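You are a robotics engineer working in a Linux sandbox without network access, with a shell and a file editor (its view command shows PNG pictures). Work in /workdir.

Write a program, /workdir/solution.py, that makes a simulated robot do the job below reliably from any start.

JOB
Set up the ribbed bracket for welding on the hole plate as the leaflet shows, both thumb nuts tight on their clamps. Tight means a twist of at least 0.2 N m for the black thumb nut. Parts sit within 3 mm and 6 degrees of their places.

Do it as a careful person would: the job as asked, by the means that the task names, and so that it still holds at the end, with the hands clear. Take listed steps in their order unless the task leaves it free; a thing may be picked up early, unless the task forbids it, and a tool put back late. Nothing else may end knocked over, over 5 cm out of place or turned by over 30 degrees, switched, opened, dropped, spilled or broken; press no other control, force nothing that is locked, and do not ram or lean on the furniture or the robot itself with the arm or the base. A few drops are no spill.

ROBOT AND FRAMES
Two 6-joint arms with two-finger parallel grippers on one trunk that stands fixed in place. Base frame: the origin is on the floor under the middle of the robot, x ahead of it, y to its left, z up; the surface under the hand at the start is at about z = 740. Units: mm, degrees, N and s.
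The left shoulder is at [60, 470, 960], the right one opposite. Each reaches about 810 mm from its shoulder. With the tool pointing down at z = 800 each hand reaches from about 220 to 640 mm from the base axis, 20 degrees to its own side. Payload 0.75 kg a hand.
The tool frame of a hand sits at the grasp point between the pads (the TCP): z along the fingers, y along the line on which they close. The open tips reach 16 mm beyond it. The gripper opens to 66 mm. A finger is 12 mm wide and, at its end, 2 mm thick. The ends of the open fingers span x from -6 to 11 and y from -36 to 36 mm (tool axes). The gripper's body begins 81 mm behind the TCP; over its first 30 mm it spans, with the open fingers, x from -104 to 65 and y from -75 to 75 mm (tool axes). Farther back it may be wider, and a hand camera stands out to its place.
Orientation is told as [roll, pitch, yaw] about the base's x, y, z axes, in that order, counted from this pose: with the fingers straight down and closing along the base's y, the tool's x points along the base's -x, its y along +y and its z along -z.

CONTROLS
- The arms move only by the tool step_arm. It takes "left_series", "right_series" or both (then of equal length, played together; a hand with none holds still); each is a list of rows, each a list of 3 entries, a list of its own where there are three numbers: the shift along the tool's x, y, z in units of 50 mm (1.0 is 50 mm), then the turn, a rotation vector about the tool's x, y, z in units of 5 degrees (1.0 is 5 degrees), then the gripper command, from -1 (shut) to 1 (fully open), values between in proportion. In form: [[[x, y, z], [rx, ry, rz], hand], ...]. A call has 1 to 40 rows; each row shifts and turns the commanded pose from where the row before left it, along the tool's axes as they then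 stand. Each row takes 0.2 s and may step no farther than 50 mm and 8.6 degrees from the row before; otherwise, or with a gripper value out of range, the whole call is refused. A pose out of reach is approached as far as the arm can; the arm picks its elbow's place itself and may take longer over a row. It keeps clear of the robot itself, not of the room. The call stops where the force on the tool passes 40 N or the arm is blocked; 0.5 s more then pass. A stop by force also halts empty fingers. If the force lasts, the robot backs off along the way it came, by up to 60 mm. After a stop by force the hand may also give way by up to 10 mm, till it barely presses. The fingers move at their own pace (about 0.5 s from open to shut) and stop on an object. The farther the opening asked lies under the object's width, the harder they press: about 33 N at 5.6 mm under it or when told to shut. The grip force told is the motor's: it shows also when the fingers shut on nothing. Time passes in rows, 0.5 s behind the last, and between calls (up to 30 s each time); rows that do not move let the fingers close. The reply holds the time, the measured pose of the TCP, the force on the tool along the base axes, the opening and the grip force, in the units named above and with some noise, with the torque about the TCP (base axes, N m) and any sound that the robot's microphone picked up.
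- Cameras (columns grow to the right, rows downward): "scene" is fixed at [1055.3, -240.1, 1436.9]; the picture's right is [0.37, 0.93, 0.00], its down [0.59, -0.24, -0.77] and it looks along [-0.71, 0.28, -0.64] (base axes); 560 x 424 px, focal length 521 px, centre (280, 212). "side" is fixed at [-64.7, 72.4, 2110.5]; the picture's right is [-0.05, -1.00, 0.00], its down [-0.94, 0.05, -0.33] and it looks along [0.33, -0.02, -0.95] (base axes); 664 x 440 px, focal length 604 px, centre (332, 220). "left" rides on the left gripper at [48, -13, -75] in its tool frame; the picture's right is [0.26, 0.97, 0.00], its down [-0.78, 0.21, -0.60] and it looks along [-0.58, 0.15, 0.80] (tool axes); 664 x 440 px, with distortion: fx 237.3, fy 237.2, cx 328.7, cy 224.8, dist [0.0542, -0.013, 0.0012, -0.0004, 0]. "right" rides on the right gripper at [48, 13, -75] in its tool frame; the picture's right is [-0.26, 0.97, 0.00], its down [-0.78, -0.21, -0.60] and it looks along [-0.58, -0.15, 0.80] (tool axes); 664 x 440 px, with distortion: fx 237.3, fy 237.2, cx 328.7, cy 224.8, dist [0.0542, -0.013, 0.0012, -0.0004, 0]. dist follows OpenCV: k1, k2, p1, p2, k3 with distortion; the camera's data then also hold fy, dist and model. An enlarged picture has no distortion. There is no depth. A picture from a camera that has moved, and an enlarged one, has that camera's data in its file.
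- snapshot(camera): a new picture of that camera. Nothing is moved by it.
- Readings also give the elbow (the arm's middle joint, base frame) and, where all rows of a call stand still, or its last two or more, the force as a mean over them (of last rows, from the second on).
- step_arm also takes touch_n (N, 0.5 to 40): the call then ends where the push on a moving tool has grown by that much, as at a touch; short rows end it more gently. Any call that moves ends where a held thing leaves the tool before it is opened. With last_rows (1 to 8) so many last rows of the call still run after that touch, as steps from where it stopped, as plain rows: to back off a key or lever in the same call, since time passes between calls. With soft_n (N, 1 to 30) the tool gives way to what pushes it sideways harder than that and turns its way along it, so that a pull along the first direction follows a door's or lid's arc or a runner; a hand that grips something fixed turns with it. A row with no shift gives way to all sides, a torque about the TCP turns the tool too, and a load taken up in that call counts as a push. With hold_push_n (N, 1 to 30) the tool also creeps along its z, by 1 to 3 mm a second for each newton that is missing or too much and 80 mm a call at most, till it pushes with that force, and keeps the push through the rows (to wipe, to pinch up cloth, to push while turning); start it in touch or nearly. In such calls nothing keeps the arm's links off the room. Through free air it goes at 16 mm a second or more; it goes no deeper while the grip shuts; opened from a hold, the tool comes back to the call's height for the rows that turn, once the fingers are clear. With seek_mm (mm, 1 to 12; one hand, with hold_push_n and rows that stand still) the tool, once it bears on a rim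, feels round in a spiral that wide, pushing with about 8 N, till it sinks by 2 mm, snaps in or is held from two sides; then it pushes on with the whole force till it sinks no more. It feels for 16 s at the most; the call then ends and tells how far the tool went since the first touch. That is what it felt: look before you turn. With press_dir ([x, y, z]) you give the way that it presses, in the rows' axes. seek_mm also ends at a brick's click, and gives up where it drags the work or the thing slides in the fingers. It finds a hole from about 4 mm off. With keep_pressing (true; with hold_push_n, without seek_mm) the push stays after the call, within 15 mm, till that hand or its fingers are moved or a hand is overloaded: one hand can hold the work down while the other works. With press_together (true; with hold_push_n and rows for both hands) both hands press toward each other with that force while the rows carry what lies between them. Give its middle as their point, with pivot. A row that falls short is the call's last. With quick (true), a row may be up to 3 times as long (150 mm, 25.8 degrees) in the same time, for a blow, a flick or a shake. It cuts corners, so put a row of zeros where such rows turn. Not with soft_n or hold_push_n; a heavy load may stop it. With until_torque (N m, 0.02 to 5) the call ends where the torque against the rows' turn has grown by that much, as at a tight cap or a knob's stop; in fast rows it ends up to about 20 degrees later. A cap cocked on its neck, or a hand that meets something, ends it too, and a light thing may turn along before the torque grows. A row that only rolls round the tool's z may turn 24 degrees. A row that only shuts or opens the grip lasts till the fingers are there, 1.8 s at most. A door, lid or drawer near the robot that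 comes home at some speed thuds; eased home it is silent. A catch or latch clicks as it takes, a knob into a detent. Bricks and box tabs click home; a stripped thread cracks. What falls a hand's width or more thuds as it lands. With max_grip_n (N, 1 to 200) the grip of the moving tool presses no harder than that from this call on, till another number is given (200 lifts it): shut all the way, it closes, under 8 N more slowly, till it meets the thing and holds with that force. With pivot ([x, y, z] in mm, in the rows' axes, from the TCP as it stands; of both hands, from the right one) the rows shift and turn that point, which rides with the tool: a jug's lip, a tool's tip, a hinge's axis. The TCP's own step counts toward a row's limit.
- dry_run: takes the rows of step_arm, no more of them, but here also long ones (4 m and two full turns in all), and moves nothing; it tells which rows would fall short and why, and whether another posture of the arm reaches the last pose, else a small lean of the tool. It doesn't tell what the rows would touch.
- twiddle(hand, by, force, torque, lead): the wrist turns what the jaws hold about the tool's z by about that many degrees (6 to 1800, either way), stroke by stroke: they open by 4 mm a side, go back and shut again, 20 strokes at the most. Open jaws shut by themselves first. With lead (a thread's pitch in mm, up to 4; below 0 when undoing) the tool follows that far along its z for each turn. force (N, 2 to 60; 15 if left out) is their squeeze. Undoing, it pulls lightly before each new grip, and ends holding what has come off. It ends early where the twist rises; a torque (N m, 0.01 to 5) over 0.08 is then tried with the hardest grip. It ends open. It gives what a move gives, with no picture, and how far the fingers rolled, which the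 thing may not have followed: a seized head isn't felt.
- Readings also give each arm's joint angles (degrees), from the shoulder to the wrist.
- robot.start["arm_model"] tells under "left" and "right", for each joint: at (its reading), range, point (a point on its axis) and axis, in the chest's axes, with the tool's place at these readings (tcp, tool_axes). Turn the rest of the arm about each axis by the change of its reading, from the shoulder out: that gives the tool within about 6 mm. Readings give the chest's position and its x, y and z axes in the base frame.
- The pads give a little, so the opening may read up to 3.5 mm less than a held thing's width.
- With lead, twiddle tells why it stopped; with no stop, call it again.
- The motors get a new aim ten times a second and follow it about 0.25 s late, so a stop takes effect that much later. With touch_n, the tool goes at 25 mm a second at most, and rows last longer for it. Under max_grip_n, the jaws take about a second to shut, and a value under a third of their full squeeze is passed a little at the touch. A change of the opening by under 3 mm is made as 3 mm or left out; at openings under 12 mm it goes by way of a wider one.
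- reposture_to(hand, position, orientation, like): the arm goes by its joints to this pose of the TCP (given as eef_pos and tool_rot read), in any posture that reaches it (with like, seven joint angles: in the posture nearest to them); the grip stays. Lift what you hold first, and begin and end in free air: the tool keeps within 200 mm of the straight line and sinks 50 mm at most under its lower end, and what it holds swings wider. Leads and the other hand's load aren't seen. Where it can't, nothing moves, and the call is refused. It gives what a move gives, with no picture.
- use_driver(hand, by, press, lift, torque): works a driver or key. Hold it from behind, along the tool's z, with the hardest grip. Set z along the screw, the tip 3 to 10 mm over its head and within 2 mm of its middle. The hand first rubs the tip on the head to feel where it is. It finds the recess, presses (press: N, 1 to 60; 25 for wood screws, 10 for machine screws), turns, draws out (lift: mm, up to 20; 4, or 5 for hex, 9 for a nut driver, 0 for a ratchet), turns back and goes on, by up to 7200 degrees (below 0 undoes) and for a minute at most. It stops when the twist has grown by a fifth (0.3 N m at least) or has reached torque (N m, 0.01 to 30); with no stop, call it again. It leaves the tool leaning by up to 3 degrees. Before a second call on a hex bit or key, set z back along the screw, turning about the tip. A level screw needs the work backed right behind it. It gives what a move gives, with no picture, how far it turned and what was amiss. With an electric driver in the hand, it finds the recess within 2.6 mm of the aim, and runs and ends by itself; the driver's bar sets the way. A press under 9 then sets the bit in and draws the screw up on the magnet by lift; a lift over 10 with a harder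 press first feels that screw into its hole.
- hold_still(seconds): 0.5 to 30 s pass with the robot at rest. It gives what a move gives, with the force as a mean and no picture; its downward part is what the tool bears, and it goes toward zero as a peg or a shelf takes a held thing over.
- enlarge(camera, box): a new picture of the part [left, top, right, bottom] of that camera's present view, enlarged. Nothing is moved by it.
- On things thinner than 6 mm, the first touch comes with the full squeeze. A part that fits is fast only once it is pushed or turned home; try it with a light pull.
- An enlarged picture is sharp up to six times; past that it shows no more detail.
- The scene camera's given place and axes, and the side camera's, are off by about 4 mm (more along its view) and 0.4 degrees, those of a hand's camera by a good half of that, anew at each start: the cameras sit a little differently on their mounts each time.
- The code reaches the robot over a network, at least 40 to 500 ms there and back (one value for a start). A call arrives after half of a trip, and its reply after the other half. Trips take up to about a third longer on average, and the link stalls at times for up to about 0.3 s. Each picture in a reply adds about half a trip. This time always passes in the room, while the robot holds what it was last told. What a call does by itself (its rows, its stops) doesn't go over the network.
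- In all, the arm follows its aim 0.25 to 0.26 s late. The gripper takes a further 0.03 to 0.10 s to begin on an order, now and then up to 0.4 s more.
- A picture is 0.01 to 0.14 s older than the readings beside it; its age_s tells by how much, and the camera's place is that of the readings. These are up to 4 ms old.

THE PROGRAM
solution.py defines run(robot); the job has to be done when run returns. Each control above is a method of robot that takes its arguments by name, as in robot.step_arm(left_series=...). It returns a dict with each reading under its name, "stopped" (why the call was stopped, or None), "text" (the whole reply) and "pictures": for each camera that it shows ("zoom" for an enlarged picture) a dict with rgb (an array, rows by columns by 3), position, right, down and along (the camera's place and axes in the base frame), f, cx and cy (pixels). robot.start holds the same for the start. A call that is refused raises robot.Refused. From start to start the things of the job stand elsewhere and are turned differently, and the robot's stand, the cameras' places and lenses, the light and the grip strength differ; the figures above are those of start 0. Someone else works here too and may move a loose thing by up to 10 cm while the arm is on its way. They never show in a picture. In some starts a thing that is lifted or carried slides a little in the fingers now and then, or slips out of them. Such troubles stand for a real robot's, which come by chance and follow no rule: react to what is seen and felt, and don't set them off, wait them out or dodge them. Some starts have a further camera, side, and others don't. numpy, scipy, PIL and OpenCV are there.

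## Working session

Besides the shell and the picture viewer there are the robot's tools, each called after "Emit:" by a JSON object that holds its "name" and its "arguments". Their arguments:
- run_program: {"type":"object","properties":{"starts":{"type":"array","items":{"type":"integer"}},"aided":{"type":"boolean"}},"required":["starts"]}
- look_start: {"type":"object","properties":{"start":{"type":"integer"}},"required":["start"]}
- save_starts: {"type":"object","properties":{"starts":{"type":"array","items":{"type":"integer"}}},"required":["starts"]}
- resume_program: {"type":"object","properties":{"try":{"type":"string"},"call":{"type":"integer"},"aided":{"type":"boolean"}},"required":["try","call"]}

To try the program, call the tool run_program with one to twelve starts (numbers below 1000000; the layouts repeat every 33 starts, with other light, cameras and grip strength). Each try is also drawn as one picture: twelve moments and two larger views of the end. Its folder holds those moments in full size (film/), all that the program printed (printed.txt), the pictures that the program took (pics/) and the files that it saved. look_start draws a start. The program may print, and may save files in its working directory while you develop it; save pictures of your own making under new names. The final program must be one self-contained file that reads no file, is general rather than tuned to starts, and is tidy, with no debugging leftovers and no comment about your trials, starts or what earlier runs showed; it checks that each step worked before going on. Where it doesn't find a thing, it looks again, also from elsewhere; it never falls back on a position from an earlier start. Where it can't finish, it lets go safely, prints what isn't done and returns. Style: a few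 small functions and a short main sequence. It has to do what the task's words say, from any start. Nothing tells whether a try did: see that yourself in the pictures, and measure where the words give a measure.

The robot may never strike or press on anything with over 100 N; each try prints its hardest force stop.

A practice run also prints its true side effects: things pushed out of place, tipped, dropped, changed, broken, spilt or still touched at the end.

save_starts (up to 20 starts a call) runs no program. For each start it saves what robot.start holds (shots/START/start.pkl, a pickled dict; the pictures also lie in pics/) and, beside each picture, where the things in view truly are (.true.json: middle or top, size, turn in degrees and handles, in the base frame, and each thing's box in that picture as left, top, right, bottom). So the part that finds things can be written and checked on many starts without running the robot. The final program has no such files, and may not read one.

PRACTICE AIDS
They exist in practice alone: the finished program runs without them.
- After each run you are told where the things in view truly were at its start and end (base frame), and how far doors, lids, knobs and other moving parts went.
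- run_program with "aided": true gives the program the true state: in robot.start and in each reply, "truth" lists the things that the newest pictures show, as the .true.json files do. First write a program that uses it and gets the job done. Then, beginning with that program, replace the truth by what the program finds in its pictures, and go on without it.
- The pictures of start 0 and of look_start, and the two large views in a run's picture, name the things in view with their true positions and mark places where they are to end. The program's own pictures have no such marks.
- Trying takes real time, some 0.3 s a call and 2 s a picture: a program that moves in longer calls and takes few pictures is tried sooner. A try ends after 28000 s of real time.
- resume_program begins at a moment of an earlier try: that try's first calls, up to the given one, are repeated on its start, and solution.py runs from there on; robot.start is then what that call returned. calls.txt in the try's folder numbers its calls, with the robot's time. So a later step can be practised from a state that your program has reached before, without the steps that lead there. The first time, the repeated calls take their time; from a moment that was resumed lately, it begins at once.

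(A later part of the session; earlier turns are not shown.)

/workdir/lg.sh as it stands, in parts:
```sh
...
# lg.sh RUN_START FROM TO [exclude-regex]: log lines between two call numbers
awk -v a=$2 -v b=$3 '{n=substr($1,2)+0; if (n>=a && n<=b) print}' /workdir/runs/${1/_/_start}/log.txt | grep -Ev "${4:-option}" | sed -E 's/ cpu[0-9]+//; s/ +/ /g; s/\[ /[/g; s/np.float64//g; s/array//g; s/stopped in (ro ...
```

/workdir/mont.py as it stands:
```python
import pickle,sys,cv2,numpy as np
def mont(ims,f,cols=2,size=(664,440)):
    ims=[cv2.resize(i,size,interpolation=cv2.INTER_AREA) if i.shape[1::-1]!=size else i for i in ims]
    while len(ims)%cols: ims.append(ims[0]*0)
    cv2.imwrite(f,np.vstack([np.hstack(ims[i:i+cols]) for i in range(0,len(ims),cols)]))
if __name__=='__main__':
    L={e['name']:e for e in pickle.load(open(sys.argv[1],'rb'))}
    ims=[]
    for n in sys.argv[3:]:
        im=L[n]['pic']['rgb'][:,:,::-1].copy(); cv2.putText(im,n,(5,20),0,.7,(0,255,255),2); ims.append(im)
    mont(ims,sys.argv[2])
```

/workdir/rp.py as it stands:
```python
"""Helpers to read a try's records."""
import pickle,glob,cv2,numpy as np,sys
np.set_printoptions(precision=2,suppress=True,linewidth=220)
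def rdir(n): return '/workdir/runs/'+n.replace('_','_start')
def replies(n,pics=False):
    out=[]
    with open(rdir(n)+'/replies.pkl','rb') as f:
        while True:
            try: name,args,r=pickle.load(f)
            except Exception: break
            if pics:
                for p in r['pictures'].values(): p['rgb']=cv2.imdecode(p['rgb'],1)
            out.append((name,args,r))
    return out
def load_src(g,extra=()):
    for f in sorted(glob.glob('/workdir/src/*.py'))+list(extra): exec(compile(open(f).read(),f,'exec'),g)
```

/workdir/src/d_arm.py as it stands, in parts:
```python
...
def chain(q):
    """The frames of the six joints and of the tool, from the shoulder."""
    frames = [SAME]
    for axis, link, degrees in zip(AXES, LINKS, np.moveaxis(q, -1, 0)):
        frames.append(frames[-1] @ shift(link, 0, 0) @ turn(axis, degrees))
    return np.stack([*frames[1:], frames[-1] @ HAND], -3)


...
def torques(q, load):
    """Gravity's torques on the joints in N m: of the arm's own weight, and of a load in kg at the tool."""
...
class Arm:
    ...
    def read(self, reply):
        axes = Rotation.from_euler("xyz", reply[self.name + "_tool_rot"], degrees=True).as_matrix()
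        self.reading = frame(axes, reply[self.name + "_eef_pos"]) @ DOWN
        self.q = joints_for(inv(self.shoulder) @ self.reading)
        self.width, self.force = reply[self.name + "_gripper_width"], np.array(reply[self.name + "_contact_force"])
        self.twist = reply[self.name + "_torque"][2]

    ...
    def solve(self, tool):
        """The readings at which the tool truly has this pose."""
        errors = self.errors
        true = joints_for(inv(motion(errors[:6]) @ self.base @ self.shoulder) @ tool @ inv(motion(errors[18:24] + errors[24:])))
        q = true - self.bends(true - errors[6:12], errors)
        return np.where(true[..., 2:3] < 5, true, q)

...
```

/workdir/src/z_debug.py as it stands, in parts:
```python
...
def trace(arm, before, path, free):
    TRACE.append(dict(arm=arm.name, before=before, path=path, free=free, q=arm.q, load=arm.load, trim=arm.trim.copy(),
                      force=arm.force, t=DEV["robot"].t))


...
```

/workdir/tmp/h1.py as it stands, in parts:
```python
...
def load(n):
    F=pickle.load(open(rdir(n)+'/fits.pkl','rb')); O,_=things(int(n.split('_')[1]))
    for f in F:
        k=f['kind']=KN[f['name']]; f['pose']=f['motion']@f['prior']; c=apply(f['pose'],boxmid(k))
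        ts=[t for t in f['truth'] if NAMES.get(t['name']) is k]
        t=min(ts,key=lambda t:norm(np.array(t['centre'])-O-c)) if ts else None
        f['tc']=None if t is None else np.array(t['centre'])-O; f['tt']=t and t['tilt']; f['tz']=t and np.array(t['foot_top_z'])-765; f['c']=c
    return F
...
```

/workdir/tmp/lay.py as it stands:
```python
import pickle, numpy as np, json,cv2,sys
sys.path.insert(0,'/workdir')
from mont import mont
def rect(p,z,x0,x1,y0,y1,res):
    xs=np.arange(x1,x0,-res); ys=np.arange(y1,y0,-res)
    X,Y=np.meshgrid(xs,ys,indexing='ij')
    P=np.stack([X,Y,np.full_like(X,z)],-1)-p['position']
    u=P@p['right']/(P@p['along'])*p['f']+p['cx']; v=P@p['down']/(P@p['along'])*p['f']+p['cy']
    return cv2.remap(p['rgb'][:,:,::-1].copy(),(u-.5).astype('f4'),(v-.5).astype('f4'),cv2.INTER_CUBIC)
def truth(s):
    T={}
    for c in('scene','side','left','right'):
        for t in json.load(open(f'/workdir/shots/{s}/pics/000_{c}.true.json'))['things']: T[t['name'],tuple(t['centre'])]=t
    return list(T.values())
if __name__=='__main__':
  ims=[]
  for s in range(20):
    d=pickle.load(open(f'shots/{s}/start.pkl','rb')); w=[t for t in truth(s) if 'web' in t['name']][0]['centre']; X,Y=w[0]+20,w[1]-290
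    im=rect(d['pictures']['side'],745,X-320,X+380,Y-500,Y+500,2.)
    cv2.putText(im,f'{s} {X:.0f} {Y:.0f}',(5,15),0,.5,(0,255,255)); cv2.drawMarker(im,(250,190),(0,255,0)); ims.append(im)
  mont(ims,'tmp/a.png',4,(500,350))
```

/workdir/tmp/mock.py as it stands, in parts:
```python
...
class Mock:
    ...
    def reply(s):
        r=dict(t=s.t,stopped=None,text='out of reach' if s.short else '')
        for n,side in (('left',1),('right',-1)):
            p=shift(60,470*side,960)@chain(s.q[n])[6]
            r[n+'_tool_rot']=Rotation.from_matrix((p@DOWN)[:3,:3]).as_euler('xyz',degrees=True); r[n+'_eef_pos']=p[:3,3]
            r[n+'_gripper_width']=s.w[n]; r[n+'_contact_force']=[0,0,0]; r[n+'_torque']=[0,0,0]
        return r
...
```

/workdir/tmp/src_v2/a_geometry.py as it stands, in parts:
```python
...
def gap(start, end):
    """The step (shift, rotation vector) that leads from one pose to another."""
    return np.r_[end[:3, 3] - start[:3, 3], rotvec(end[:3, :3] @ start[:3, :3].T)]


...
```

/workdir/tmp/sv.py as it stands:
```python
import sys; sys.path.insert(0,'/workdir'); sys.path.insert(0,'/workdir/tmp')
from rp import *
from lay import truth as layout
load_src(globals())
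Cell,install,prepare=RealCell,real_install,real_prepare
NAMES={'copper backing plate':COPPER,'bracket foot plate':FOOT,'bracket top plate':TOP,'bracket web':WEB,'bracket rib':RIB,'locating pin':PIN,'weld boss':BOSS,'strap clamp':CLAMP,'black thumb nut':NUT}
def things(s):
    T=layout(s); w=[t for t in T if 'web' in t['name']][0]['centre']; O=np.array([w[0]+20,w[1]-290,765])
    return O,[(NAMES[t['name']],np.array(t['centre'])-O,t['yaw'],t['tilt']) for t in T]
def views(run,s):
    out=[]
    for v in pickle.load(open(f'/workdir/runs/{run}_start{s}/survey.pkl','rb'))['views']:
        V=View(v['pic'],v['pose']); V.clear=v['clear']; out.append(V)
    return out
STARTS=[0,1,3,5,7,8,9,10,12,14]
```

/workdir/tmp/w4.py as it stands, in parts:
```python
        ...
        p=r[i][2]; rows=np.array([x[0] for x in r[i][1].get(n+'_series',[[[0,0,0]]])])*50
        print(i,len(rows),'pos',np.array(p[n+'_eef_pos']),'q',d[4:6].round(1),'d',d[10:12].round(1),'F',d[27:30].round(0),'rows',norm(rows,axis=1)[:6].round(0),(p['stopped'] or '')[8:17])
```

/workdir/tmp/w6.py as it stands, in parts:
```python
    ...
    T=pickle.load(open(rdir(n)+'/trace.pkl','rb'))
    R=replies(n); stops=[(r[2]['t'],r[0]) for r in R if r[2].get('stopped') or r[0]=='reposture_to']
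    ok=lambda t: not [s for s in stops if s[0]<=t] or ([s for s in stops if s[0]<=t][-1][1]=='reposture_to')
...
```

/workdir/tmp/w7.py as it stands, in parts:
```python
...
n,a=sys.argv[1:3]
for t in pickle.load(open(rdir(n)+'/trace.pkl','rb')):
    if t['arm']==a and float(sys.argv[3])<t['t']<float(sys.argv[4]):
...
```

```bash
cd /workdir && cat tmp/h1.py tmp/h2.py tmp/harvest.py tmp/ed.py; cat build.py
```

```text
exec(open('/workdir/tmp/sv.py').read())
KN={k.name:k for k,_ in LEAFLET}
def boxmid(kind): return (kind.shape.corners.min(0)+kind.shape.corners.max(0))/2
def load(n):
    F=pickle.load(open(rdir(n)+'/fits.pkl','rb')); O,_=things(int(n.split('_')[1]))
    for f in F:
        k=f['kind']=KN[f['name']]; f['pose']=f['motion']@f['prior']; c=apply(f['pose'],boxmid(k))
        ts=[t for t in f['truth'] if NAMES.get(t['name']) is k]
        t=min(ts,key=lambda t:norm(np.array(t['centre'])-O-c)) if ts else None
        f['tc']=None if t is None else np.array(t['centre'])-O; f['tt']=t and t['tilt']; f['tz']=t and np.array(t['foot_top_z'])-765; f['c']=c
    return F
if __name__=='__main__':
  for n in sys.argv[2:]:
    print('==',n)
    for f in load(n):
        if f['what']=='held' and f['tc'] is not None and sys.argv[1] in f['name']:
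            print(f"{f['n']:3d} {f['name'][:6]} s{f['score']:.2f} z{f['tc'][2]:4.0f} true-in-tool",apply(inv(f['tool']),f['tc']).round(1),'tilt',f['tt'],f"est {angle(f['pose'][:3,2],UP):.1f}",'err(tool)',(f['tool'][:3,:3].T@(f['c']-f['tc'])).round(1))
exec(open('/workdir/tmp/h1.py').read().split("if __name__")[0])
from mont import mont
SH={k.name:k.shape for k,_ in LEAFLET}; SH['hole']=HOLE_PLATE
def view_of(f):
    V=View(dict(rgb=cv2.imdecode(f['rgb'],1),f=f['f'],cx=f['centre'][0]+.5,cy=f['centre'][1]+.5),f['cam']); V.clear=cv2.imdecode(f['clear'],0); return V
def others_of(f): return [(SH[n],p) for n,p in f['others']]
def zoomed(V,bodies,others=(),k=3,pad=25):
    pts,px,n=visible_edges(V,bodies,others,900); o,s=V.nearest_edges(px,n,2.0)
    lo=np.maximum(px.min(0)-pad,0).astype(int); hi=(px.max(0)+pad).astype(int)
    im=cv2.resize(V.rgb[lo[1]:hi[1],lo[0]:hi[0],::-1],None,fx=k,fy=k,interpolation=cv2.INTER_CUBIC)
    for p,oo,ss in zip(px,o,s): cv2.circle(im,tuple((((p-lo+.5)*k-.5)*16).astype(int)),20,(0,200,0) if ss>.3 and abs(oo)<.8 else (255,0,255),-1,cv2.LINE_AA,4)
    return im
def row(ims,path='/workdir/tmp/a.png'):
    H=max(i.shape[0] for i in ims); cv2.imwrite(path,np.hstack([np.pad(i,((0,H-i.shape[0]),(0,6),(0,0))) for i in ims]))
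if __name__=='__main__':
    F={f['n']:f for f in load(sys.argv[1])}; ims=[]
    for n in sys.argv[2:]:
        f=F[int(n)]; V=view_of(f)
        ims+=[zoomed(V,[(f['kind'].shape,p)],others_of(f)) for p in (shift(*(f['tc']-f['c']))@f['pose'],f['pose'])]
    row(ims)
"""harvest.py RUN_START...: replays a try exactly with its own solution.py; saves every fit with its view and the truth."""
import sys,os,pickle,re,cv2,numpy as np
sys.path.insert(0,'/workdir')
from rp import replies,rdir
def go(n):
    src=open(rdir(n)+'/solution.py').read()
    G={'__name__':'sol'}; exec(src,G)
    R=replies(n)
    dec=lambda r: dict(r,pictures={k:dict(p,rgb=cv2.imdecode(p['rgb'],1)) for k,p in r['pictures'].items()})
    class Robot:
        Refused=KeyError; i=0; start=dec(R[0][2]); truth=None
        def __getattr__(s,name):
            def call(**k):
                s.i+=1
                if s.i>=len(R): raise EOFError
                assert R[s.i][0]==name,(s.i,name,R[s.i][0])
                s.truth=R[s.i][2].get('truth') or s.truth
                return dec(R[s.i][2])
            return call
    robot=Robot(); out=[]; cells=[]
    def note(what,*a):
        if len(a)>2 and isinstance(a[1],G['Fit']) :
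            G['DEV']['n']+=1
            if what in('held','confirm','close'):
                name,found,view,bodies,*others=a; cell=cells[0]
                arm=min(cell.arms,key=lambda a:np.linalg.norm((a.pose@a.mount-view.pose)[:3,3]))
                nm=lambda s:next((k.name for k,_ in G['LEAFLET'] if k.shape is s),'hole')
                out.append(dict(n=G['DEV']['n'],what=what,name=name,call=robot.i,prior=bodies[0][1],motion=found.motion,score=found.score,tool=arm.pose,arm=arm.name,
                    rgb=cv2.imencode('.png',view.rgb)[1],f=view.f,centre=view.centre,cam=view.pose,clear=cv2.imencode('.png',view.clear)[1],others=[(nm(s),p) for s,p in others[0]],truth=robot.truth,hold=arm.hold,width=arm.width))
    for k in('trace','checkpoint','say'): G[k]=lambda *a:None
    G['note']=note; G['truth']=lambda k:''
    def Cell(r): cells.append(G['RealCell'](r)); return cells[0]
    G.update(Cell=Cell,install=G['real_install'],prepare=G['real_prepare'],identify=G['real_identify'])
    body=G['run'].__closure__[0].cell_contents
    try: body(robot)
    except (EOFError,AssertionError,G['Mishap']) as e: print('ended',repr(e))
    print(n,robot.i,len(R),len(out))
    pickle.dump(out,open(rdir(n)+'/fits.pkl','wb'))
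for n in sys.argv[1:]: go(n)
"""Small helper for editing the sources."""
class Ed:
    def __init__(s,name):
        import glob
        s.p=glob.glob(f'/workdir/src/{name}*')[0]; s.s=open(s.p).read()
    def rep(s,a,b):
        assert s.s.count(a)==1,(s.s.count(a),a)
        s.s=s.s.replace(a,b); s.save(); return s
    def cut(s,a,b,new):
        assert s.s.count(a)==1,(s.s.count(a),a)
        i=s.s.index(a); j=s.s.index(b,i+1) if b else len(s.s)
        s.s=s.s[:i]+new+s.s[j:]; s.save(); return s
    def save(s): open(s.p,'w').write(s.s)
"""build.py [final | EXPERIMENT.py]"""
import glob, sys, re
arg = sys.argv[1] if len(sys.argv) > 1 else None
files = sorted(glob.glob('/workdir/src/*.py'))
if arg == 'final':
    text = ''.join(open(f).read() for f in files if 'z_debug' not in f)
    text = ''.join(l for l in text.splitlines(True) if not l.rstrip().endswith('#D'))
else:
    text = ''.join(open(f).read() for f in files) + (open(arg).read() if arg else '') + '\n\nrun = develop(run)\n'
open('/workdir/solution.py', 'w').write(text)
print(len(text.splitlines()), 'lines')
```

```bash
cd /workdir && for s in 4 8 12 17 9; do echo "== $s"; grep -E "sink|inserted|MISHAP|STOPPED|confirmed" runs/024_start$s/log.txt | sed -E 's/ cpu[0-9]+//; s/ +/ /g; s/\[ /[/g; s/stopped in (row [0-9]+).*limit at 40 N.*/\1 40N/' | grep -v "locating pin" | cut -c1-120 | head -34; done
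```

```text
== 4
[87 t181] STOPPED step_arm stopped in row 4 (left hand): the held thing left the tool; the commanded pose is now the mea
[141 t276] sink copper plate 22.00 0 17.53 [-0.18 0.08 0.01 -0.07 -0.07 0.01]
[142 t277] sink copper plate 13.01 0 8.42 [-0.68 -0.49 -0.02 0.1 -0.47 -0. ]
[143 t279] sink copper plate 4.01 0 3.66 [-0.18 -0.21 -0.02 0.17 -0.18 -0.2 ]
[144 t279] inserted copper plate 0.62 2.57 4.01
[148 t283] confirmed copper plate [0.55 1.23] <[0, 0, 2] y90.0 t0>
[163 t305] sink foot plate 18.00 0 16.17 [0.24 0.03 -0.01 0.05 0.09 -0.01]
[164 t307] sink foot plate 9.00 0 7.54 [0.5 0.11 -0.01 0.03 -0.03 0.07]
[165 t308] sink foot plate 0.00 0 -0.05 [0.37 -0.21 -0.02 0.1 -0.04 -0.02]
[166 t308] inserted foot plate 0.49 0.74 0.00
[170 t313] confirmed foot plate [0.23 1.19] <[0, 0, 7] y-90.0 t0>
[182 t334] sink strap clamp 14.60 0 12.99 [-0.32 0.43 0.03 -0.24 -0.34 0.35]
[183 t336] sink strap clamp 7.30 0 4.86 [-0.23 0.26 0.03 -0.21 -0.33 0.19]
[184 t338] sink strap clamp 0.00 0 0.32 [0.08 0.57 0.02 -0.14 -0.32 0.16]
[185 t338] inserted strap clamp 0.96 0.41 0.00
[190 t343] confirmed strap clamp [1.08 0.43] <[-186, 242, -18] y120.0 t11> <[0, -116, 11] y-89.0 t0>
[199 t361] STOPPED step_arm stopped in row 6 (left hand): the held thing left the tool; the commanded pose is now the me
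[199 t361] MISHAP the strap clamp slipped out of the fingers <[-340, 191, -707] y29.0 t90> <[0, -116, 11] y-89.0 t0>
[233 t421] MISHAP no hand can take the strap clamp <[-340, 191, -707] y29.0 t90> <[0, -116, 11] y-89.0 t0>
[235 t427] MISHAP no hand can take the strap clamp <[-340, 191, -707] y29.0 t90> <[0, -116, 11] y-89.0 t0>
[237 t430] MISHAP no hand can take the strap clamp <[-340, 191, -707] y29.0 t90> <[0, -116, 11] y-89.0 t0>
[239 t432] MISHAP no hand can take the strap clamp <[-340, 191, -707] y29.0 t90> <[0, -116, 11] y-89.0 t0>
== 8
[128 t258] sink copper plate 22.00 0 20.98 [0.04 -0.03 -0.02 -0.04 -0.12 -0.23]
[129 t259] sink copper plate 15.33 0 12.97 [-0.67 0.96 0.05 0.11 0.3 -0.07]
[130 t261] sink copper plate 8.66 0 6.42 [-0.48 0.92 0.05 0.12 0.21 -0.07]
[131 t262] sink copper plate 1.99 0 2.10 [0.21 0.09 -0.03 -0.08 -0.06 -0.28]
[132 t262] inserted copper plate 0.59 1.54 1.99
[136 t266] confirmed copper plate [0.38 0.61] <[0, 0, 2] y-90.0 t0>
[163 t316] sink foot plate 18.00 0 19.38 [1.08 -0.65 0. 0. -0.3 -0.21]
[164 t317] sink foot plate 11.81 0 10.88 [0.96 -0.32 0.05 0.13 -0.23 -0.21]
[165 t319] sink foot plate 5.62 0 5.91 [0.84 -0.41 0.02 0.05 -0.05 -0.18]
[166 t319] inserted foot plate 0.87 6.84 5.62
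[170 t323] confirmed foot plate [0.6 0.7] <[0, 0, 7] y-90.0 t0>
[198 t382] sink strap clamp 14.60 0 10.87 [-0.86 0.31 0.03 -0.21 0.21 0.27]
[199 t383] sink strap clamp 7.30 0 2.78 [-0.77 0.33 0.02 -0.14 0.11 0. ]
[200 t385] sink strap clamp 0.00 0 0.72 [-0.54 1.1 -0.02 0.15 0.09 0.2 ]
[201 t385] inserted strap clamp 1.18 0.54 0.00
[206 t391] confirmed strap clamp [1.66 0.66] <[-87, 212, -18] y-54.0 t11> <[0, -115, 11] y-90.0 t0>
[222 t419] sink strap clamp 14.60 0 12.33 [0.1 0.39 -0.01 -0.18 0.06 -0.08]
[223 t421] sink strap clamp 7.30 0 4.60 [0.07 0.04 -0.01 -0.15 0.16 0.04]
[224 t422] sink strap clamp 0.00 0 3.01 [1. -0.3 -0.02 -0.25 -0.14 0.02]
[226 t429] sink strap clamp 0.00 1.50 2.61 [1.11 -0.38 -0.02 -0.25 -0.25 -0.05]
[228 t435] sink strap clamp 0.00 3 1.63 [1.34 -0.57 -0.03 -0.35 -0.25 -0.04]
[229 t435] inserted strap clamp 1.62 0.52 0.00
[234 t440] confirmed strap clamp [1.61 0.99] <[1, 115, 11] y91.0 t0> <[0, -115, 11] y-90.0 t0>
[252 t468] confirmed thumb nut [1.17 0.15] <[0, -125, 36] y-34.0 t0> <[-192, 101, -17] y149.0 t0>
[258 t480] confirmed thumb nut [1.02 0.67] <[0, -125, 35] y-135.0 t0> <[-192, 101, -17] y149.0 t0>
[264 t491] confirmed thumb nut [1.14 0.38] <[0, -125, 35] y124.0 t0> <[-192, 101, -17] y149.0 t0>
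[270 t502] confirmed thumb nut [1.18 0.41] <[0, -125, 34] y24.0 t0> <[-192, 101, -17] y149.0 t0>
[276 t513] confirmed thumb nut [1.14 0.55] <[0, -125, 34] y-77.0 t0> <[-192, 101, -17] y149.0 t0>
[282 t524] confirmed thumb nut [1.19 0.46] <[0, -125, 34] y-179.0 t0> <[-192, 101, -17] y149.0 t0>
[288 t535] confirmed thumb nut [1.12 0.55] <[0, -125, 33] y80.0 t0> <[-192, 101, -17] y149.0 t0>
[294 t546] confirmed thumb nut [1.18 0.52] <[0, -125, 33] y-21.0 t0> <[-192, 101, -17] y149.0 t0>
[300 t558] confirmed thumb nut [1.07 0.56] <[0, -125, 33] y-124.0 t0> <[-192, 101, -17] y149.0 t0>
[306 t569] confirmed thumb nut [1.03 0.6 ] <[0, -125, 32] y133.0 t0> <[-192, 101, -17] y149.0 t0>
[312 t580] confirmed thumb nut [1.05 0.48] <[0, -125, 32] y31.0 t0> <[-192, 101, -17] y149.0 t0>
== 12
[258 t557] sink copper plate 22.00 0 21.11 [1.22 0.2 0.01 -0.07 -0.01 0.17]
[259 t559] sink copper plate 13.02 0 12.81 [0.75 -0.09 -0. 0.01 -0.02 0.12]
[260 t561] sink copper plate 4.05 0 3.70 [0.57 -0.06 0. -0.01 -0.03 0.08]
[261 t561] inserted copper plate 0.68 2.31 4.05
[265 t566] confirmed copper plate [0.52 0.66] <[0, 0, 2] y90.0 t0>
[278 t595] sink foot plate 18.00 0 17.73 [0.33 1.25 -0.09 0.32 -0.47 0.1 ]
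[279 t597] sink foot plate 11.23 0 11.33 [0.71 1.22 -0.08 0.3 -0.4 0.13]
[280 t599] sink foot plate 4.46 0 4.89 [0.24 1.04 -0.13 0.46 -0.21 -0.11]
[281 t599] inserted foot plate 1.05 3.25 4.46
[285 t603] confirmed foot plate [0.33 0.97] <[0, 0, 7] y90.0 t0>
[297 t627] sink strap clamp 14.60 0 12.97 [-0.6 0.55 -0.02 0.28 -0.13 -0.17]
[298 t629] sink strap clamp 7.30 0 6.28 [0.26 0.98 -0.02 0.28 -0.24 -0.02]
[299 t631] sink strap clamp 0.00 0 1.29 [0.01 1.16 -0.02 0.27 -0.15 0.08]
[300 t631] inserted strap clamp 1.34 1.29 0.00
[305 t636] confirmed strap clamp [1.62 1.02] <[0, -115, 11] y-89.0 t0> <[-139, -60, -18] y33.0 t11>
[323 t670] sink strap clamp 14.60 0 11.48 [0.45 -0.03 0.02 0.21 0.09 0.01]
[324 t672] sink strap clamp 7.30 0 4.60 [-0.15 -0.14 0.01 0.12 -0.01 -0.08]
[325 t673] sink strap clamp 0.00 0 1.82 [0.34 -1.03 -0.01 -0.07 -0.03 -0.09]
[326 t673] inserted strap clamp 1.54 0.73 0.00
[331 t679] confirmed strap clamp [1.57 0.94] <[0, -115, 11] y-89.0 t0> <[0, 115, 11] y90.0 t0>
[348 t716] confirmed thumb nut [0.77 0.23] <[-83, 185, -17] y-169.0 t0> <[0, -125, 35] y-30.0 t0>
[356 t741] confirmed thumb nut [0.79 1.24] <[-83, 185, -17] y-169.0 t0> <[0, -125, 34] y11.0 t0>
[364 t767] confirmed thumb nut [0.78 1.35] <[-83, 185, -17] y-169.0 t0> <[0, -125, 33] y55.0 t0>
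[372 t792] confirmed thumb nut [0.85 1.04] <[-83, 185, -17] y-169.0 t0> <[0, -125, 32] y100.0 t0>
[380 t818] confirmed thumb nut [0.81 1.32] <[-83, 185, -17] y-169.0 t0> <[0, -125, 31] y146.0 t0>
[388 t843] confirmed thumb nut [0.81 1.17] <[-83, 185, -17] y-169.0 t0> <[0, -125, 30] y-169.0 t0>
[392 t865] STOPPED step_arm stopped in row 40 (right hand): the held thing left the tool; the commanded pose is now the 
[392 t865] MISHAP the thumb nut slipped out of the fingers <[-83, 185, -17] y-169.0 t0> <[0, -125, 29] y17.0 t0>
[409 t898] STOPPED step_arm stopped in row 20 (right hand): the held thing left the tool; the commanded pose is now the 
[409 t898] MISHAP the thumb nut slipped out of the fingers <[-83, 185, -17] y-169.0 t0> <[0, -125, 29] y13.0 t0>
[428 t931] confirmed thumb nut [0.84 1.48] <[-83, 185, -17] y-169.0 t0> <[0, -125, 29] y12.0 t0>
[432 t952] STOPPED step_arm stopped in row 39 (right hand): the held thing left the tool; the commanded pose is now the 
[432 t952] MISHAP the thumb nut slipped out of the fingers <[-83, 185, -17] y-169.0 t0> <[0, -125, 29] y12.0 t0>
[451 t985] confirmed thumb nut [0.74 0.87] <[-83, 185, -17] y-169.0 t0> <[0, -125, 29] y11.0 t0>
== 17
[122 t252] sink copper plate 22.00 0 22.72 [0.19 0.62 -0.11 0.47 -0.19 0.06]
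[123 t254] sink copper plate 12.52 0 11.84 [0.11 -0.09 -0.06 0.26 -0.1 0.07]
[124 t256] sink copper plate 3.03 0 2.90 [0.4 0.47 -0.04 0.16 -0.01 0.28]
[125 t256] inserted copper plate 0.81 4.09 3.03
[129 t260] confirmed copper plate [0.64 1.6 ] <[0, 0, 2] y-90.0 t0>
[142 t283] sink foot plate 18.00 0 20.85 [1.06 1. -0.03 0.4 -0.25 -0.03]
[144 t290] sink foot plate 18.00 1.50 15.40 [0.25 0.35 -0.01 0.09 0.02 -0.14]
[145 t291] sink foot plate 11.68 0 8.97 [0.16 0.1 0. -0.01 0.01 0.15]
[146 t293] sink foot plate 5.35 0 4.87 [0.67 0.22 -0.01 0.09 0.01 0.14]
[147 t293] inserted foot plate 0.90 4.55 5.35
[151 t298] confirmed foot plate [0.27 0.94] <[0, 0, 7] y-90.0 t0>
[165 t324] sink strap clamp 14.60 0 13.54 [-0.47 0.45 -0. 0.07 0.01 0.12]
[166 t326] sink strap clamp 7.30 0 5.70 [-0.63 0.39 -0. 0.06 0.01 0.11]
[167 t328] sink strap clamp 0.00 0 0.19 [0.1 1.01 -0. 0.26 -0.09 0.16]
[168 t328] inserted strap clamp 1.03 0.47 0.00
[173 t334] confirmed strap clamp [1.39 0.44] <[0, -115, 11] y-90.0 t0> <[-172, 254, -14] y-159.0 t1>
[182 t354] STOPPED step_arm stopped in row 10 (left hand): the held thing left the tool; the commanded pose is now the m
[182 t354] MISHAP the strap clamp slipped out of the fingers <[0, -115, 11] y-90.0 t0> <[-38, 206, -9] y-3.0 t180>
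[191 t368] MISHAP no hand can take the strap clamp <[0, -115, 11] y-90.0 t0> <[-38, 206, -9] y-3.0 t180>
[193 t373] MISHAP no hand can take the strap clamp <[0, -115, 11] y-90.0 t0> <[-38, 206, -9] y-3.0 t180>
[195 t376] MISHAP no hand can take the strap clamp <[0, -115, 11] y-90.0 t0> <[-38, 206, -9] y-3.0 t180>
[197 t379] MISHAP no hand can take the strap clamp <[0, -115, 11] y-90.0 t0> <[-38, 206, -9] y-3.0 t180>
== 9
[109 t214] STOPPED step_arm stopped in row 5 (right hand): the held thing left the tool; the commanded pose is now the m
[109 t214] MISHAP the copper plate slipped out of the fingers <[-147, -280, -13] y-93.0 t0>
[130 t250] sink copper plate 22.00 0 17.52 [-0.46 -0.49 0.03 -0.17 0.07 0.03]
[131 t252] sink copper plate 13.00 0 9.51 [-0.11 -0.4 0.03 -0.17 -0.11 -0.08]
[132 t254] sink copper plate 4.01 0 3.64 [0.32 0.41 0.01 -0.07 -0.11 0.01]
[133 t254] inserted copper plate 0.70 3.64 4.01
[137 t258] confirmed copper plate [0.2 0.77] <[0, -1, 2] y-90.0 t0>
[153 t282] sink foot plate 18.00 0 14.03 [-1.04 -0.59 0.02 -0.2 0.06 -0.05]
[154 t283] sink foot plate 12.00 0 11.02 [0.09 0.09 0.01 -0.1 -0.2 -0.21]
[155 t285] sink foot plate 6.00 0 6.21 [0.41 0.39 0.01 -0.09 -0.38 -0.11]
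[156 t285] inserted foot plate 0.80 3.62 6.00
[160 t289] confirmed foot plate [0.09 0.65] <[0, 0, 7] y-90.0 t0>
[184 t336] sink strap clamp 14.60 0 19.02 [3.4 0.89 0. 0.96 -0.48 -0.11]
[186 t343] sink strap clamp 14.60 1.50 19.11 [2.9 1.78 0. 0.86 -0.57 -0.12]
[188 t348] sink strap clamp 14.60 3 12.66 [-0.62 0.3 0. 0.25 0.11 0.01]
[189 t350] sink strap clamp 7.30 0 6.04 [0.32 1.06 0. 0.45 -0.29 0.11]
[190 t352] sink strap clamp 0.00 0 0.05 [0.34 0.95 0. 0.35 -0.19 0.13]
[191 t352] inserted strap clamp 1.19 1.62 0.00
[196 t357] confirmed strap clamp [1. 1.84] <[0, -115, 11] y-90.0 t0> <[-101, 245, -14] y50.0 t1>
[211 t383] sink strap clamp 14.60 0 11.85 [0.12 -0.13 0. -0.04 0.09 0.12]
[212 t384] sink strap clamp 7.30 0 3.86 [-0.23 -0.36 0.01 -0.16 0.1 0.07]
[213 t386] sink strap clamp 0.00 0 0.59 [0.05 -0.59 0.01 -0.17 -0.09 0.07]
[214 t386] inserted strap clamp 0.66 1.07 0.00
[219 t391] confirmed strap clamp [0.87 1.63] <[0, -115, 11] y-90.0 t0> <[0, 116, 11] y90.0 t0>
[237 t420] confirmed thumb nut [0.32 0.45] <[-140, -50, -17] y98.0 t0> <[0, -125, 36] y152.0 t0>
[245 t444] confirmed thumb nut [0.37 1.21] <[-140, -50, -17] y98.0 t0> <[0, -125, 34] y-173.0 t0>
[253 t468] confirmed thumb nut [0.33 1.43] <[-140, -50, -17] y98.0 t0> <[0, -125, 33] y-137.0 t0>
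[261 t492] confirmed thumb nut [0.32 1.43] <[-140, -50, -17] y98.0 t0> <[0, -125, 32] y-101.0 t0>
[269 t516] confirmed thumb nut [0.35 1.16] <[-140, -50, -17] y98.0 t0> <[0, -125, 31] y-65.0 t0>
[277 t541] confirmed thumb nut [0.45 1.13] <[-140, -50, -17] y98.0 t0> <[0, -125, 30] y-27.0 t0>
[285 t565] confirmed thumb nut [0.46 0.85] <[-140, -50, -17] y98.0 t0> <[0, -125, 29] y78.0 t0>
[289 t581] STOPPED step_arm stopped in row 18 (right hand): the held thing left the tool; the commanded pose is now the 
[289 t581] MISHAP the thumb nut slipped out of the fingers <[-140, -50, -17] y98.0 t0> <[0, -125, 29] y134.0 t0>
[308 t613] confirmed thumb nut [0.57 1.47] <[-140, -50, -17] y98.0 t0> <[0, -125, 29] y78.0 t0>
```

```bash
cd /workdir && export OMP_NUM_THREADS=1 && cat > tmp/s1.py <<'E'
exec(open('/workdir/tmp/sv.py').read())
for n in sys.argv[1:]:
    R=replies(n); O,_=things(int(n.split('_')[1]))
    for i,(name,a,r) in enumerate(R):
        if r.get('stopped') and 'left the tool' in r['stopped']:
            h='left' if 'left_series' in a else 'right'
            rows=a[h+'_series']; k=int(r['stopped'].split('row ')[1].split()[0])
            p0=np.array(R[i-1][2][h+'_eef_pos'])-O; p1=np.array(r[h+'_eef_pos'])-O
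            print(n,i,f"t{r['t']:.0f}",h,'row',k,'/',len(rows),'from',p0.round(),'to',p1.round(),'O',O,'steps',[int(50*norm(x[0])) for x in rows[max(0,k-4):k]],'w',R[i-1][2][h+'_gripper_width'],[l for l in r['text'].splitlines() if 'sound' in l or 'heard' in l])
E
python3 tmp/s1.py 024_4 024_5 024_6 024_7 024_8 024_9 024_12 024_17; for s in 4 5 6 7 8 9 12 17; do echo == $s; grep -E "MISHAP" runs/024_start$s/log.txt | sed -E 's/ cpu[0-9]+//' | cut -c1-150 | head -12; done
```

```text
== 4
[87 t181] MISHAP the locating pin slipped out of the fingers <[-88, 252, 1] y-41.0 t1> <[0, -75, 1] y80.0 t0>
[199 t361] MISHAP the strap clamp slipped out of the fingers <[-340, 191, -707] y29.0 t90> <[0, -116, 11] y-89.0 t0>
[233 t421] MISHAP no hand can take the strap clamp <[-340, 191, -707] y29.0 t90> <[0, -116, 11] y-89.0 t0>
[235 t427] MISHAP no hand can take the strap clamp <[-340, 191, -707] y29.0 t90> <[0, -116, 11] y-89.0 t0>
[237 t430] MISHAP no hand can take the strap clamp <[-340, 191, -707] y29.0 t90> <[0, -116, 11] y-89.0 t0>
[239 t432] MISHAP no hand can take the strap clamp <[-340, 191, -707] y29.0 t90> <[0, -116, 11] y-89.0 t0>
== 5
[159 t372] MISHAP the right arm was stopped: stopped in row 6 (right hand): the force on the tool passed its limit at 40 N (the readings are from afte
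[166 t384] MISHAP the right arm was stopped: stopped in row 3 (right hand): the force on the tool passed its limit at 40 N (the readings are from afte
[173 t396] MISHAP the right arm was stopped: stopped in row 6 (right hand): the force on the tool passed its limit at 40 N (the readings are from afte
[180 t408] MISHAP the right arm was stopped: stopped in row 5 (right hand): the force on the tool passed its limit at 40 N (the readings are from afte
[187 t420] MISHAP the right arm was stopped: stopped in row 7 (right hand): the force on the tool passed its limit at 40 N (the readings are from afte
== 6
[117 t232] MISHAP the right arm was stopped: stopped in row 5 (right hand): the force on the tool passed its limit at 40 N (the readings are from afte
[124 t242] MISHAP the right arm was stopped: stopped in row 4 (right hand): the force on the tool passed its limit at 40 N (the readings are from afte
[131 t253] MISHAP the right arm was stopped: stopped (right hand): the force on the tool passed its limit at 40 N (the readings are from after the sto
[297 t594] MISHAP the thumb nut is not where it was seen <[-200, -94, -17] y31.0 t0> <[0, -125, 29] y25.0 t0>
[373 t798] MISHAP the thumb nut slipped out of the fingers <[0, 125, 29] y-46.0 t0> <[0, -125, 29] y25.0 t0>
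[398 t854] MISHAP the thumb nut slipped out of the fingers <[0, 125, 29] y-50.0 t0> <[0, -125, 29] y25.0 t0>
[557 t1162] MISHAP the rib does not go in <[58, 356, 5] y0.0 t0> <[58, 312, 5] y0.0 t0> <[-2, -13, 95] y180.0 t6> <[0, -48, 34] y180.0 t0>
[634 t1330] MISHAP the rib does not go in <[58, 356, 5] y0.0 t0> <[58, 312, 5] y0.0 t0> <[0, -14, 94] y180.0 t6> <[1, -48, 34] y180.0 t0>
[653 t1361] MISHAP the rib slipped out of the fingers <[58, 356, 5] y0.0 t0> <[58, 312, 5] y0.0 t0> <[-125, -15, 0] y-1.0 t180> <[0, -48, 34] y-180.0 
[665 t1387] MISHAP the rib is not where it was seen <[58, 356, 5] y0.0 t0> <[58, 312, 5] y0.0 t0> <[-125, -15, 0] y-1.0 t180> <[0, -48, 34] y-180.0 t0
[682 t1423] MISHAP the fingers missed the rib <[58, 356, 5] y0.0 t0> <[58, 312, 5] y0.0 t0> <[-125, -15, 0] y-1.0 t180> <[0, -48, 34] y-180.0 t0>
== 7
[150 t314] MISHAP the right arm was stopped: stopped in row 3 (right hand): the force on the tool passed its limit at 40 N (the readings are from afte
[157 t325] MISHAP the right arm was stopped: stopped in row 5 (right hand): the force on the tool passed its limit at 40 N (the readings are from afte
[164 t335] MISHAP the right arm was stopped: stopped in row 3 (right hand): the force on the tool passed its limit at 40 N (the readings are from afte
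[170 t344] MISHAP the right arm was stopped: stopped (right hand): the force on the tool passed its limit at 40 N (the readings are from after the sto
[181 t366] MISHAP the foot plate is not where it was seen <[30, 10, 16] y-90.0 t30>
== 8
[436 t874] MISHAP the thumb nut slipped out of the fingers <[0, -125, 29] y-98.0 t0> <[0, 125, 29] y-5.0 t0>
[467 t949] MISHAP the thumb nut slipped out of the fingers <[0, -125, 29] y-98.0 t0> <[0, 125, 29] y-95.0 t0>
[498 t1028] MISHAP the thumb nut slipped out of the fingers <[0, -125, 29] y-98.0 t0> <[0, 125, 29] y-98.0 t0>
[529 t1102] MISHAP the thumb nut slipped out of the fingers <[0, -125, 29] y-98.0 t0> <[0, 125, 29] y-101.0 t0>
[612 t1273] MISHAP the thumb nut slipped out of the fingers <[0, -125, 29] y-98.0 t0> <[0, 125, 29] y-106.0 t0>
== 9
[109 t214] MISHAP the copper plate slipped out of the fingers <[-147, -280, -13] y-93.0 t0>
[289 t581] MISHAP the thumb nut slipped out of the fingers <[-140, -50, -17] y98.0 t0> <[0, -125, 29] y134.0 t0>
[317 t631] MISHAP the fingers missed the thumb nut <[-190, -9, -17] y100.0 t0> <[0, -125, 29] y78.0 t0>
[321 t636] MISHAP the thumb nut is not where it was seen <[-190, -9, -17] y100.0 t0> <[0, -125, 29] y78.0 t0>
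[495 t982] MISHAP the rib does not sit in its place <[58, 356, 5] y0.0 t0> <[58, 312, 5] y0.0 t0> <[58, 268, 5] y0.0 t0> <[0, -45, 38] y-180.0 t0>
[563 t1076] MISHAP the rib does not sit in its place <[58, 356, 5] y0.0 t0> <[58, 312, 5] y0.0 t0> <[58, 268, 5] y0.0 t0> <[-5, -47, 37] y-180.0 t7>
[607 t1139] MISHAP the rib does not sit in its place <[58, 356, 5] y0.0 t0> <[58, 312, 5] y0.0 t0> <[58, 268, 5] y0.0 t0> <[-3, -49, 37] y-180.0 t7>
[748 t1336] MISHAP the rib does not go in <[58, 356, 5] y0.0 t0> <[-2, 16, 101] y-179.0 t4> <[-7, -17, 37] y180.0 t7> <[-3, -49, 37] y180.0 t7>
[799 t1403] MISHAP the rib does not go in <[58, 356, 5] y0.0 t0> <[-4, 18, 103] y-179.0 t2> <[-7, -17, 37] y180.0 t7> <[-3, -49, 37] y180.0 t7>
[868 t1502] MISHAP the rib does not go in <[-2, 50, 102] y-179.0 t1> <[-8, 16, 37] y-179.0 t7> <[-7, -17, 37] y180.0 t7> <[-3, -49, 37] y180.0 t7>
[978 t1677] MISHAP the top plate does not go in <[0, -1, 76] y-90.0 t2>
[1020 t1727] MISHAP the top plate does not go in <[0, -1, 76] y-90.0 t0>
== 12
[132 t286] MISHAP the locating pin does not go in <[2, 74, 34] y-126.0 t6> <[0, -75, 1] y-83.0 t0>
[174 t376] MISHAP the locating pin does not go in <[4, 75, 35] y-136.0 t6> <[0, -75, 1] y-83.0 t0>
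[392 t865] MISHAP the thumb nut slipped out of the fingers <[-83, 185, -17] y-169.0 t0> <[0, -125, 29] y17.0 t0>
[409 t898] MISHAP the thumb nut slipped out of the fingers <[-83, 185, -17] y-169.0 t0> <[0, -125, 29] y13.0 t0>
[432 t952] MISHAP the thumb nut slipped out of the fingers <[-83, 185, -17] y-169.0 t0> <[0, -125, 29] y12.0 t0>
[472 t1034] MISHAP the thumb nut slipped out of the fingers <[-83, 185, -17] y-169.0 t0> <[0, -125, 29] y9.0 t0>
[488 t1066] MISHAP the thumb nut slipped out of the fingers <[-83, 185, -17] y-169.0 t0> <[0, -125, 29] y44.0 t0>
== 17
[182 t354] MISHAP the strap clamp slipped out of the fingers <[0, -115, 11] y-90.0 t0> <[-38, 206, -9] y-3.0 t180>
[191 t368] MISHAP no hand can take the strap clamp <[0, -115, 11] y-90.0 t0> <[-38, 206, -9] y-3.0 t180>
[193 t373] MISHAP no hand can take the strap clamp <[0, -115, 11] y-90.0 t0> <[-38, 206, -9] y-3.0 t180>
[195 t376] MISHAP no hand can take the strap clamp <[0, -115, 11] y-90.0 t0> <[-38, 206, -9] y-3.0 t180>
[197 t379] MISHAP no hand can take the strap clamp <[0, -115, 11] y-90.0 t0> <[-38, 206, -9] y-3.0 t180>Traceback (most recent call last):
  File "/workdir/tmp/s1.py", line 8, in <module>
    p0=np.array(R[i-1][2][h+'_eef_pos'])-O; p1=np.array(r[h+'_eef_pos'])-O
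                ~~~~~~~~~^^^^^^^^^^^^^^
KeyError: 'left_eef_pos'
```

```bash
cd /workdir && export OMP_NUM_THREADS=1 && sed -i "s/p0=np.array(R\[i-1\]\[2\]\[h+'_eef_pos'\])-O/pr=[x[2] for x in R[:i] if h+'_eef_pos' in x[2]][-1]; p0=np.array(pr[h+'_eef_pos'])-O/; s/R\[i-1\]\[2\]\[h+'_gripper_width'\]/pr[h+'_gripper_width']/" tmp/s1.py && python3 tmp/s1.py 024_4 024_5 024_6 024_7 024_9 024_17 | grep -v "/ 40"; grep -n "side effect\|pushed\|dropped" runs/024_start4/*.txt | head; ls runs/024_start4
```

```text
024_4 87 t181 left row 4 / 26 from [-95. 247.  58.] to [-92. 244.  92.] O [540. -80. 765.] steps [8, 16, 8, 3] w 14.7 []
024_4 199 t361 left row 6 / 14 from [-186.  244.   38.] to [-150.  214.   75.] O [540. -80. 765.] steps [8, 12, 22, 33] w 23.7 ['heard: thud']
024_6 374 t799 left row 1 / 10 from [ 14. 135.  52.] to [ 12. 140.  51.] O [440.  70. 765.] steps [5] w 5.9 []
024_6 653 t1361 left row 7 / 7 from [-12.  -8.  87.] to [-15.  -9. 121.] O [440.  70. 765.] steps [6, 17, 5, 0] w 3.0 []
024_9 109 t214 right row 5 / 7 from [-145. -266.   -4.] to [-146. -265.   29.] O [440.  70. 765.] steps [5, 8, 9, 7] w 55.9 []
024_17 182 t354 left row 10 / 22 from [-173.  257.   39.] to [-103.  196.   79.] O [440.  20. 765.] steps [17, 16, 16, 15] w 23.5 []
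calls.txt
film
film.png
fits.pkl
log.txt
ov
pics
printed.txt
replies.pkl
solution.py
state_110.7.pkl
state_163.1.pkl
state_240.7.pkl
state_282.9.pkl
state_312.6.pkl
state_342.7.pkl
trace.pkl
```

```bash
cd /workdir && export OMP_NUM_THREADS=1 && cat > tmp/w8.py <<'E'
exec(open('/workdir/tmp/sv.py').read())
SEQ=[]
dS=np.array([0,0,0,.9,.5,0]); dG=np.array([0,0,-.13,.27,-.55,0])
for n in ['024_%d'%s for s in (4,5,6,7,8,9,12,17)]:
    T=pickle.load(open(rdir(n)+'/trace.pkl','rb')); R=replies(n)
    for a in('left','right'):
        ev=[(r[2]['t'],r[0]) for r in R if (r[2].get('stopped') and a+'_series' in r[1]) or (r[0]=='reposture_to' and r[1]['hand']==a)]
        segs={}
        for t in T:
            if t['arm']!=a: continue
            e=[s for s in ev if s[0]<=t['t']][-1]
            if e[1]!='reposture_to' or not t['free']: continue
            p=t['path']; st=np.tanh((abs(p-t['before']).max(0)/0.1)**3); own,ld=torques(t['q'],t['load'])
            segs.setdefault(e[0],[]).append(dict(o=p[-1]-t['q']+t['trim'],own=own,ld=ld,st=st,q=t['q'],n=len(p)))
        SEQ+=list(segs.values())
def jac(q):
    f=chain(q)[6]; return np.array([gap(f,chain(q+d)[6]) for d in np.eye(6)*.01]).T/.01
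for s in SEQ:
    for r in s: r['J']=jac(r['q'])
def sim(cart,dead,keep,gain,tweak,fade=1):
    E=[]
    for s in SEQ:
        tj=np.zeros(6); tc=np.zeros(6)
        for r in s:
            o=r['o']+tweak*(dS*r['own']+dG*r['ld'])
            if r['n']>6: tj*=fade
            miss=(o-tj-np.linalg.solve(r['J'],tc))*r['st']
            e=r['J']@miss; E.append([norm(e[:2]),abs(e[2]),norm(e[3:]),r['n']>4])
            m=miss.clip(-1.5,1.5); step=gain*(m-keep*m.clip(-dead,dead))
            tj+=(1-cart)*step; tc+=cart*r['J']@step
    E=np.array(E); L=E[:,3]>0
    return 'long',np.sqrt((E[L,:3]**2).mean(0)),np.percentile(E[L,0],95).round(2),'short',np.sqrt((E[~L,:3]**2).mean(0)),np.percentile(E[~L,0],95).round(2)
print(len(SEQ),sum(map(len,SEQ)))
print('none',*sim(0,.3,.8,0,0)); print('none tweak',*sim(0,.3,.8,0,1))
for tw in (0,1):
  for cart in (0,1):
    for dead,keep,gain in((.3,.8,1),(.5,.8,1),(.5,.7,1),(1,.7,1),(1,.8,1),(1,.5,1)):
        print('tweak',tw,'cart',cart,dead,keep,*sim(cart,dead,keep,gain,tw))
E
python3 tmp/w8.py
```

```text
36 882
none long [1.7  1.48 0.37] 3.4 short [3.22 3.81 0.65] 6.34
none tweak long [1.7  1.41 0.34] 3.53 short [3.14 3.8  0.61] 6.29
tweak 0 cart 0 0.3 0.8 long [1.74 1.3  0.4 ] 3.27 short [1.09 1.36 0.29] 1.79
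tweak 0 cart 0 0.5 0.8 long [1.66 1.24 0.37] 3.03 short [1.1  1.3  0.29] 1.97
tweak 0 cart 0 0.5 0.7 long [1.68 1.24 0.38] 3.18 short [1.04 1.28 0.28] 1.86
tweak 0 cart 0 1 0.7 long [1.61 1.19 0.37] 3.07 short [1.08 1.29 0.28] 1.92
tweak 0 cart 0 1 0.8 long [1.58 1.19 0.36] 2.96 short [1.15 1.34 0.29] 2.05
tweak 0 cart 0 1 0.5 long [1.71 1.25 0.39] 3.26 short [1.   1.28 0.28] 1.83
tweak 0 cart 1 0.3 0.8 long [1.45 1.26 0.36] 2.82 short [1.05 1.32 0.28] 1.76
tweak 0 cart 1 0.5 0.8 long [1.42 1.23 0.35] 2.7 short [1.04 1.32 0.28] 1.78
tweak 0 cart 1 0.5 0.7 long [1.42 1.2  0.35] 2.71 short [0.98 1.27 0.28] 1.76
tweak 0 cart 1 1 0.7 long [1.38 1.13 0.34] 2.59 short [0.99 1.26 0.28] 1.77
tweak 0 cart 1 1 0.8 long [1.36 1.14 0.33] 2.55 short [1.06 1.31 0.28] 1.76
tweak 0 cart 1 1 0.5 long [1.44 1.17 0.36] 2.69 short [0.94 1.26 0.28] 1.81
tweak 1 cart 0 0.3 0.8 long [1.65 1.24 0.35] 3.25 short [1.09 1.36 0.28] 1.84
tweak 1 cart 0 0.5 0.8 long [1.6  1.16 0.33] 3.06 short [1.1  1.31 0.27] 1.95
tweak 1 cart 0 0.5 0.7 long [1.62 1.17 0.33] 3.18 short [1.04 1.29 0.27] 1.81
tweak 1 cart 0 1 0.7 long [1.55 1.1  0.32] 3.13 short [1.07 1.29 0.27] 1.88
tweak 1 cart 0 1 0.8 long [1.52 1.09 0.32] 2.94 short [1.15 1.35 0.28] 1.99
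tweak 1 cart 0 1 0.5 long [1.63 1.17 0.34] 3.17 short [0.99 1.29 0.27] 1.83
tweak 1 cart 1 0.3 0.8 long [1.41 1.19 0.32] 2.77 short [1.06 1.32 0.27] 1.89
tweak 1 cart 1 0.5 0.8 long [1.39 1.16 0.31] 2.65 short [1.04 1.33 0.27] 1.83
tweak 1 cart 1 0.5 0.7 long [1.39 1.14 0.31] 2.63 short [0.98 1.29 0.26] 1.74
tweak 1 cart 1 1 0.7 long [1.35 1.07 0.3 ] 2.48 short [0.98 1.27 0.26] 1.74
tweak 1 cart 1 1 0.8 long [1.33 1.07 0.3 ] 2.51 short [1.04 1.33 0.26] 1.83
tweak 1 cart 1 1 0.5 long [1.41 1.11 0.32] 2.63 short [0.94 1.27 0.27] 1.79
```

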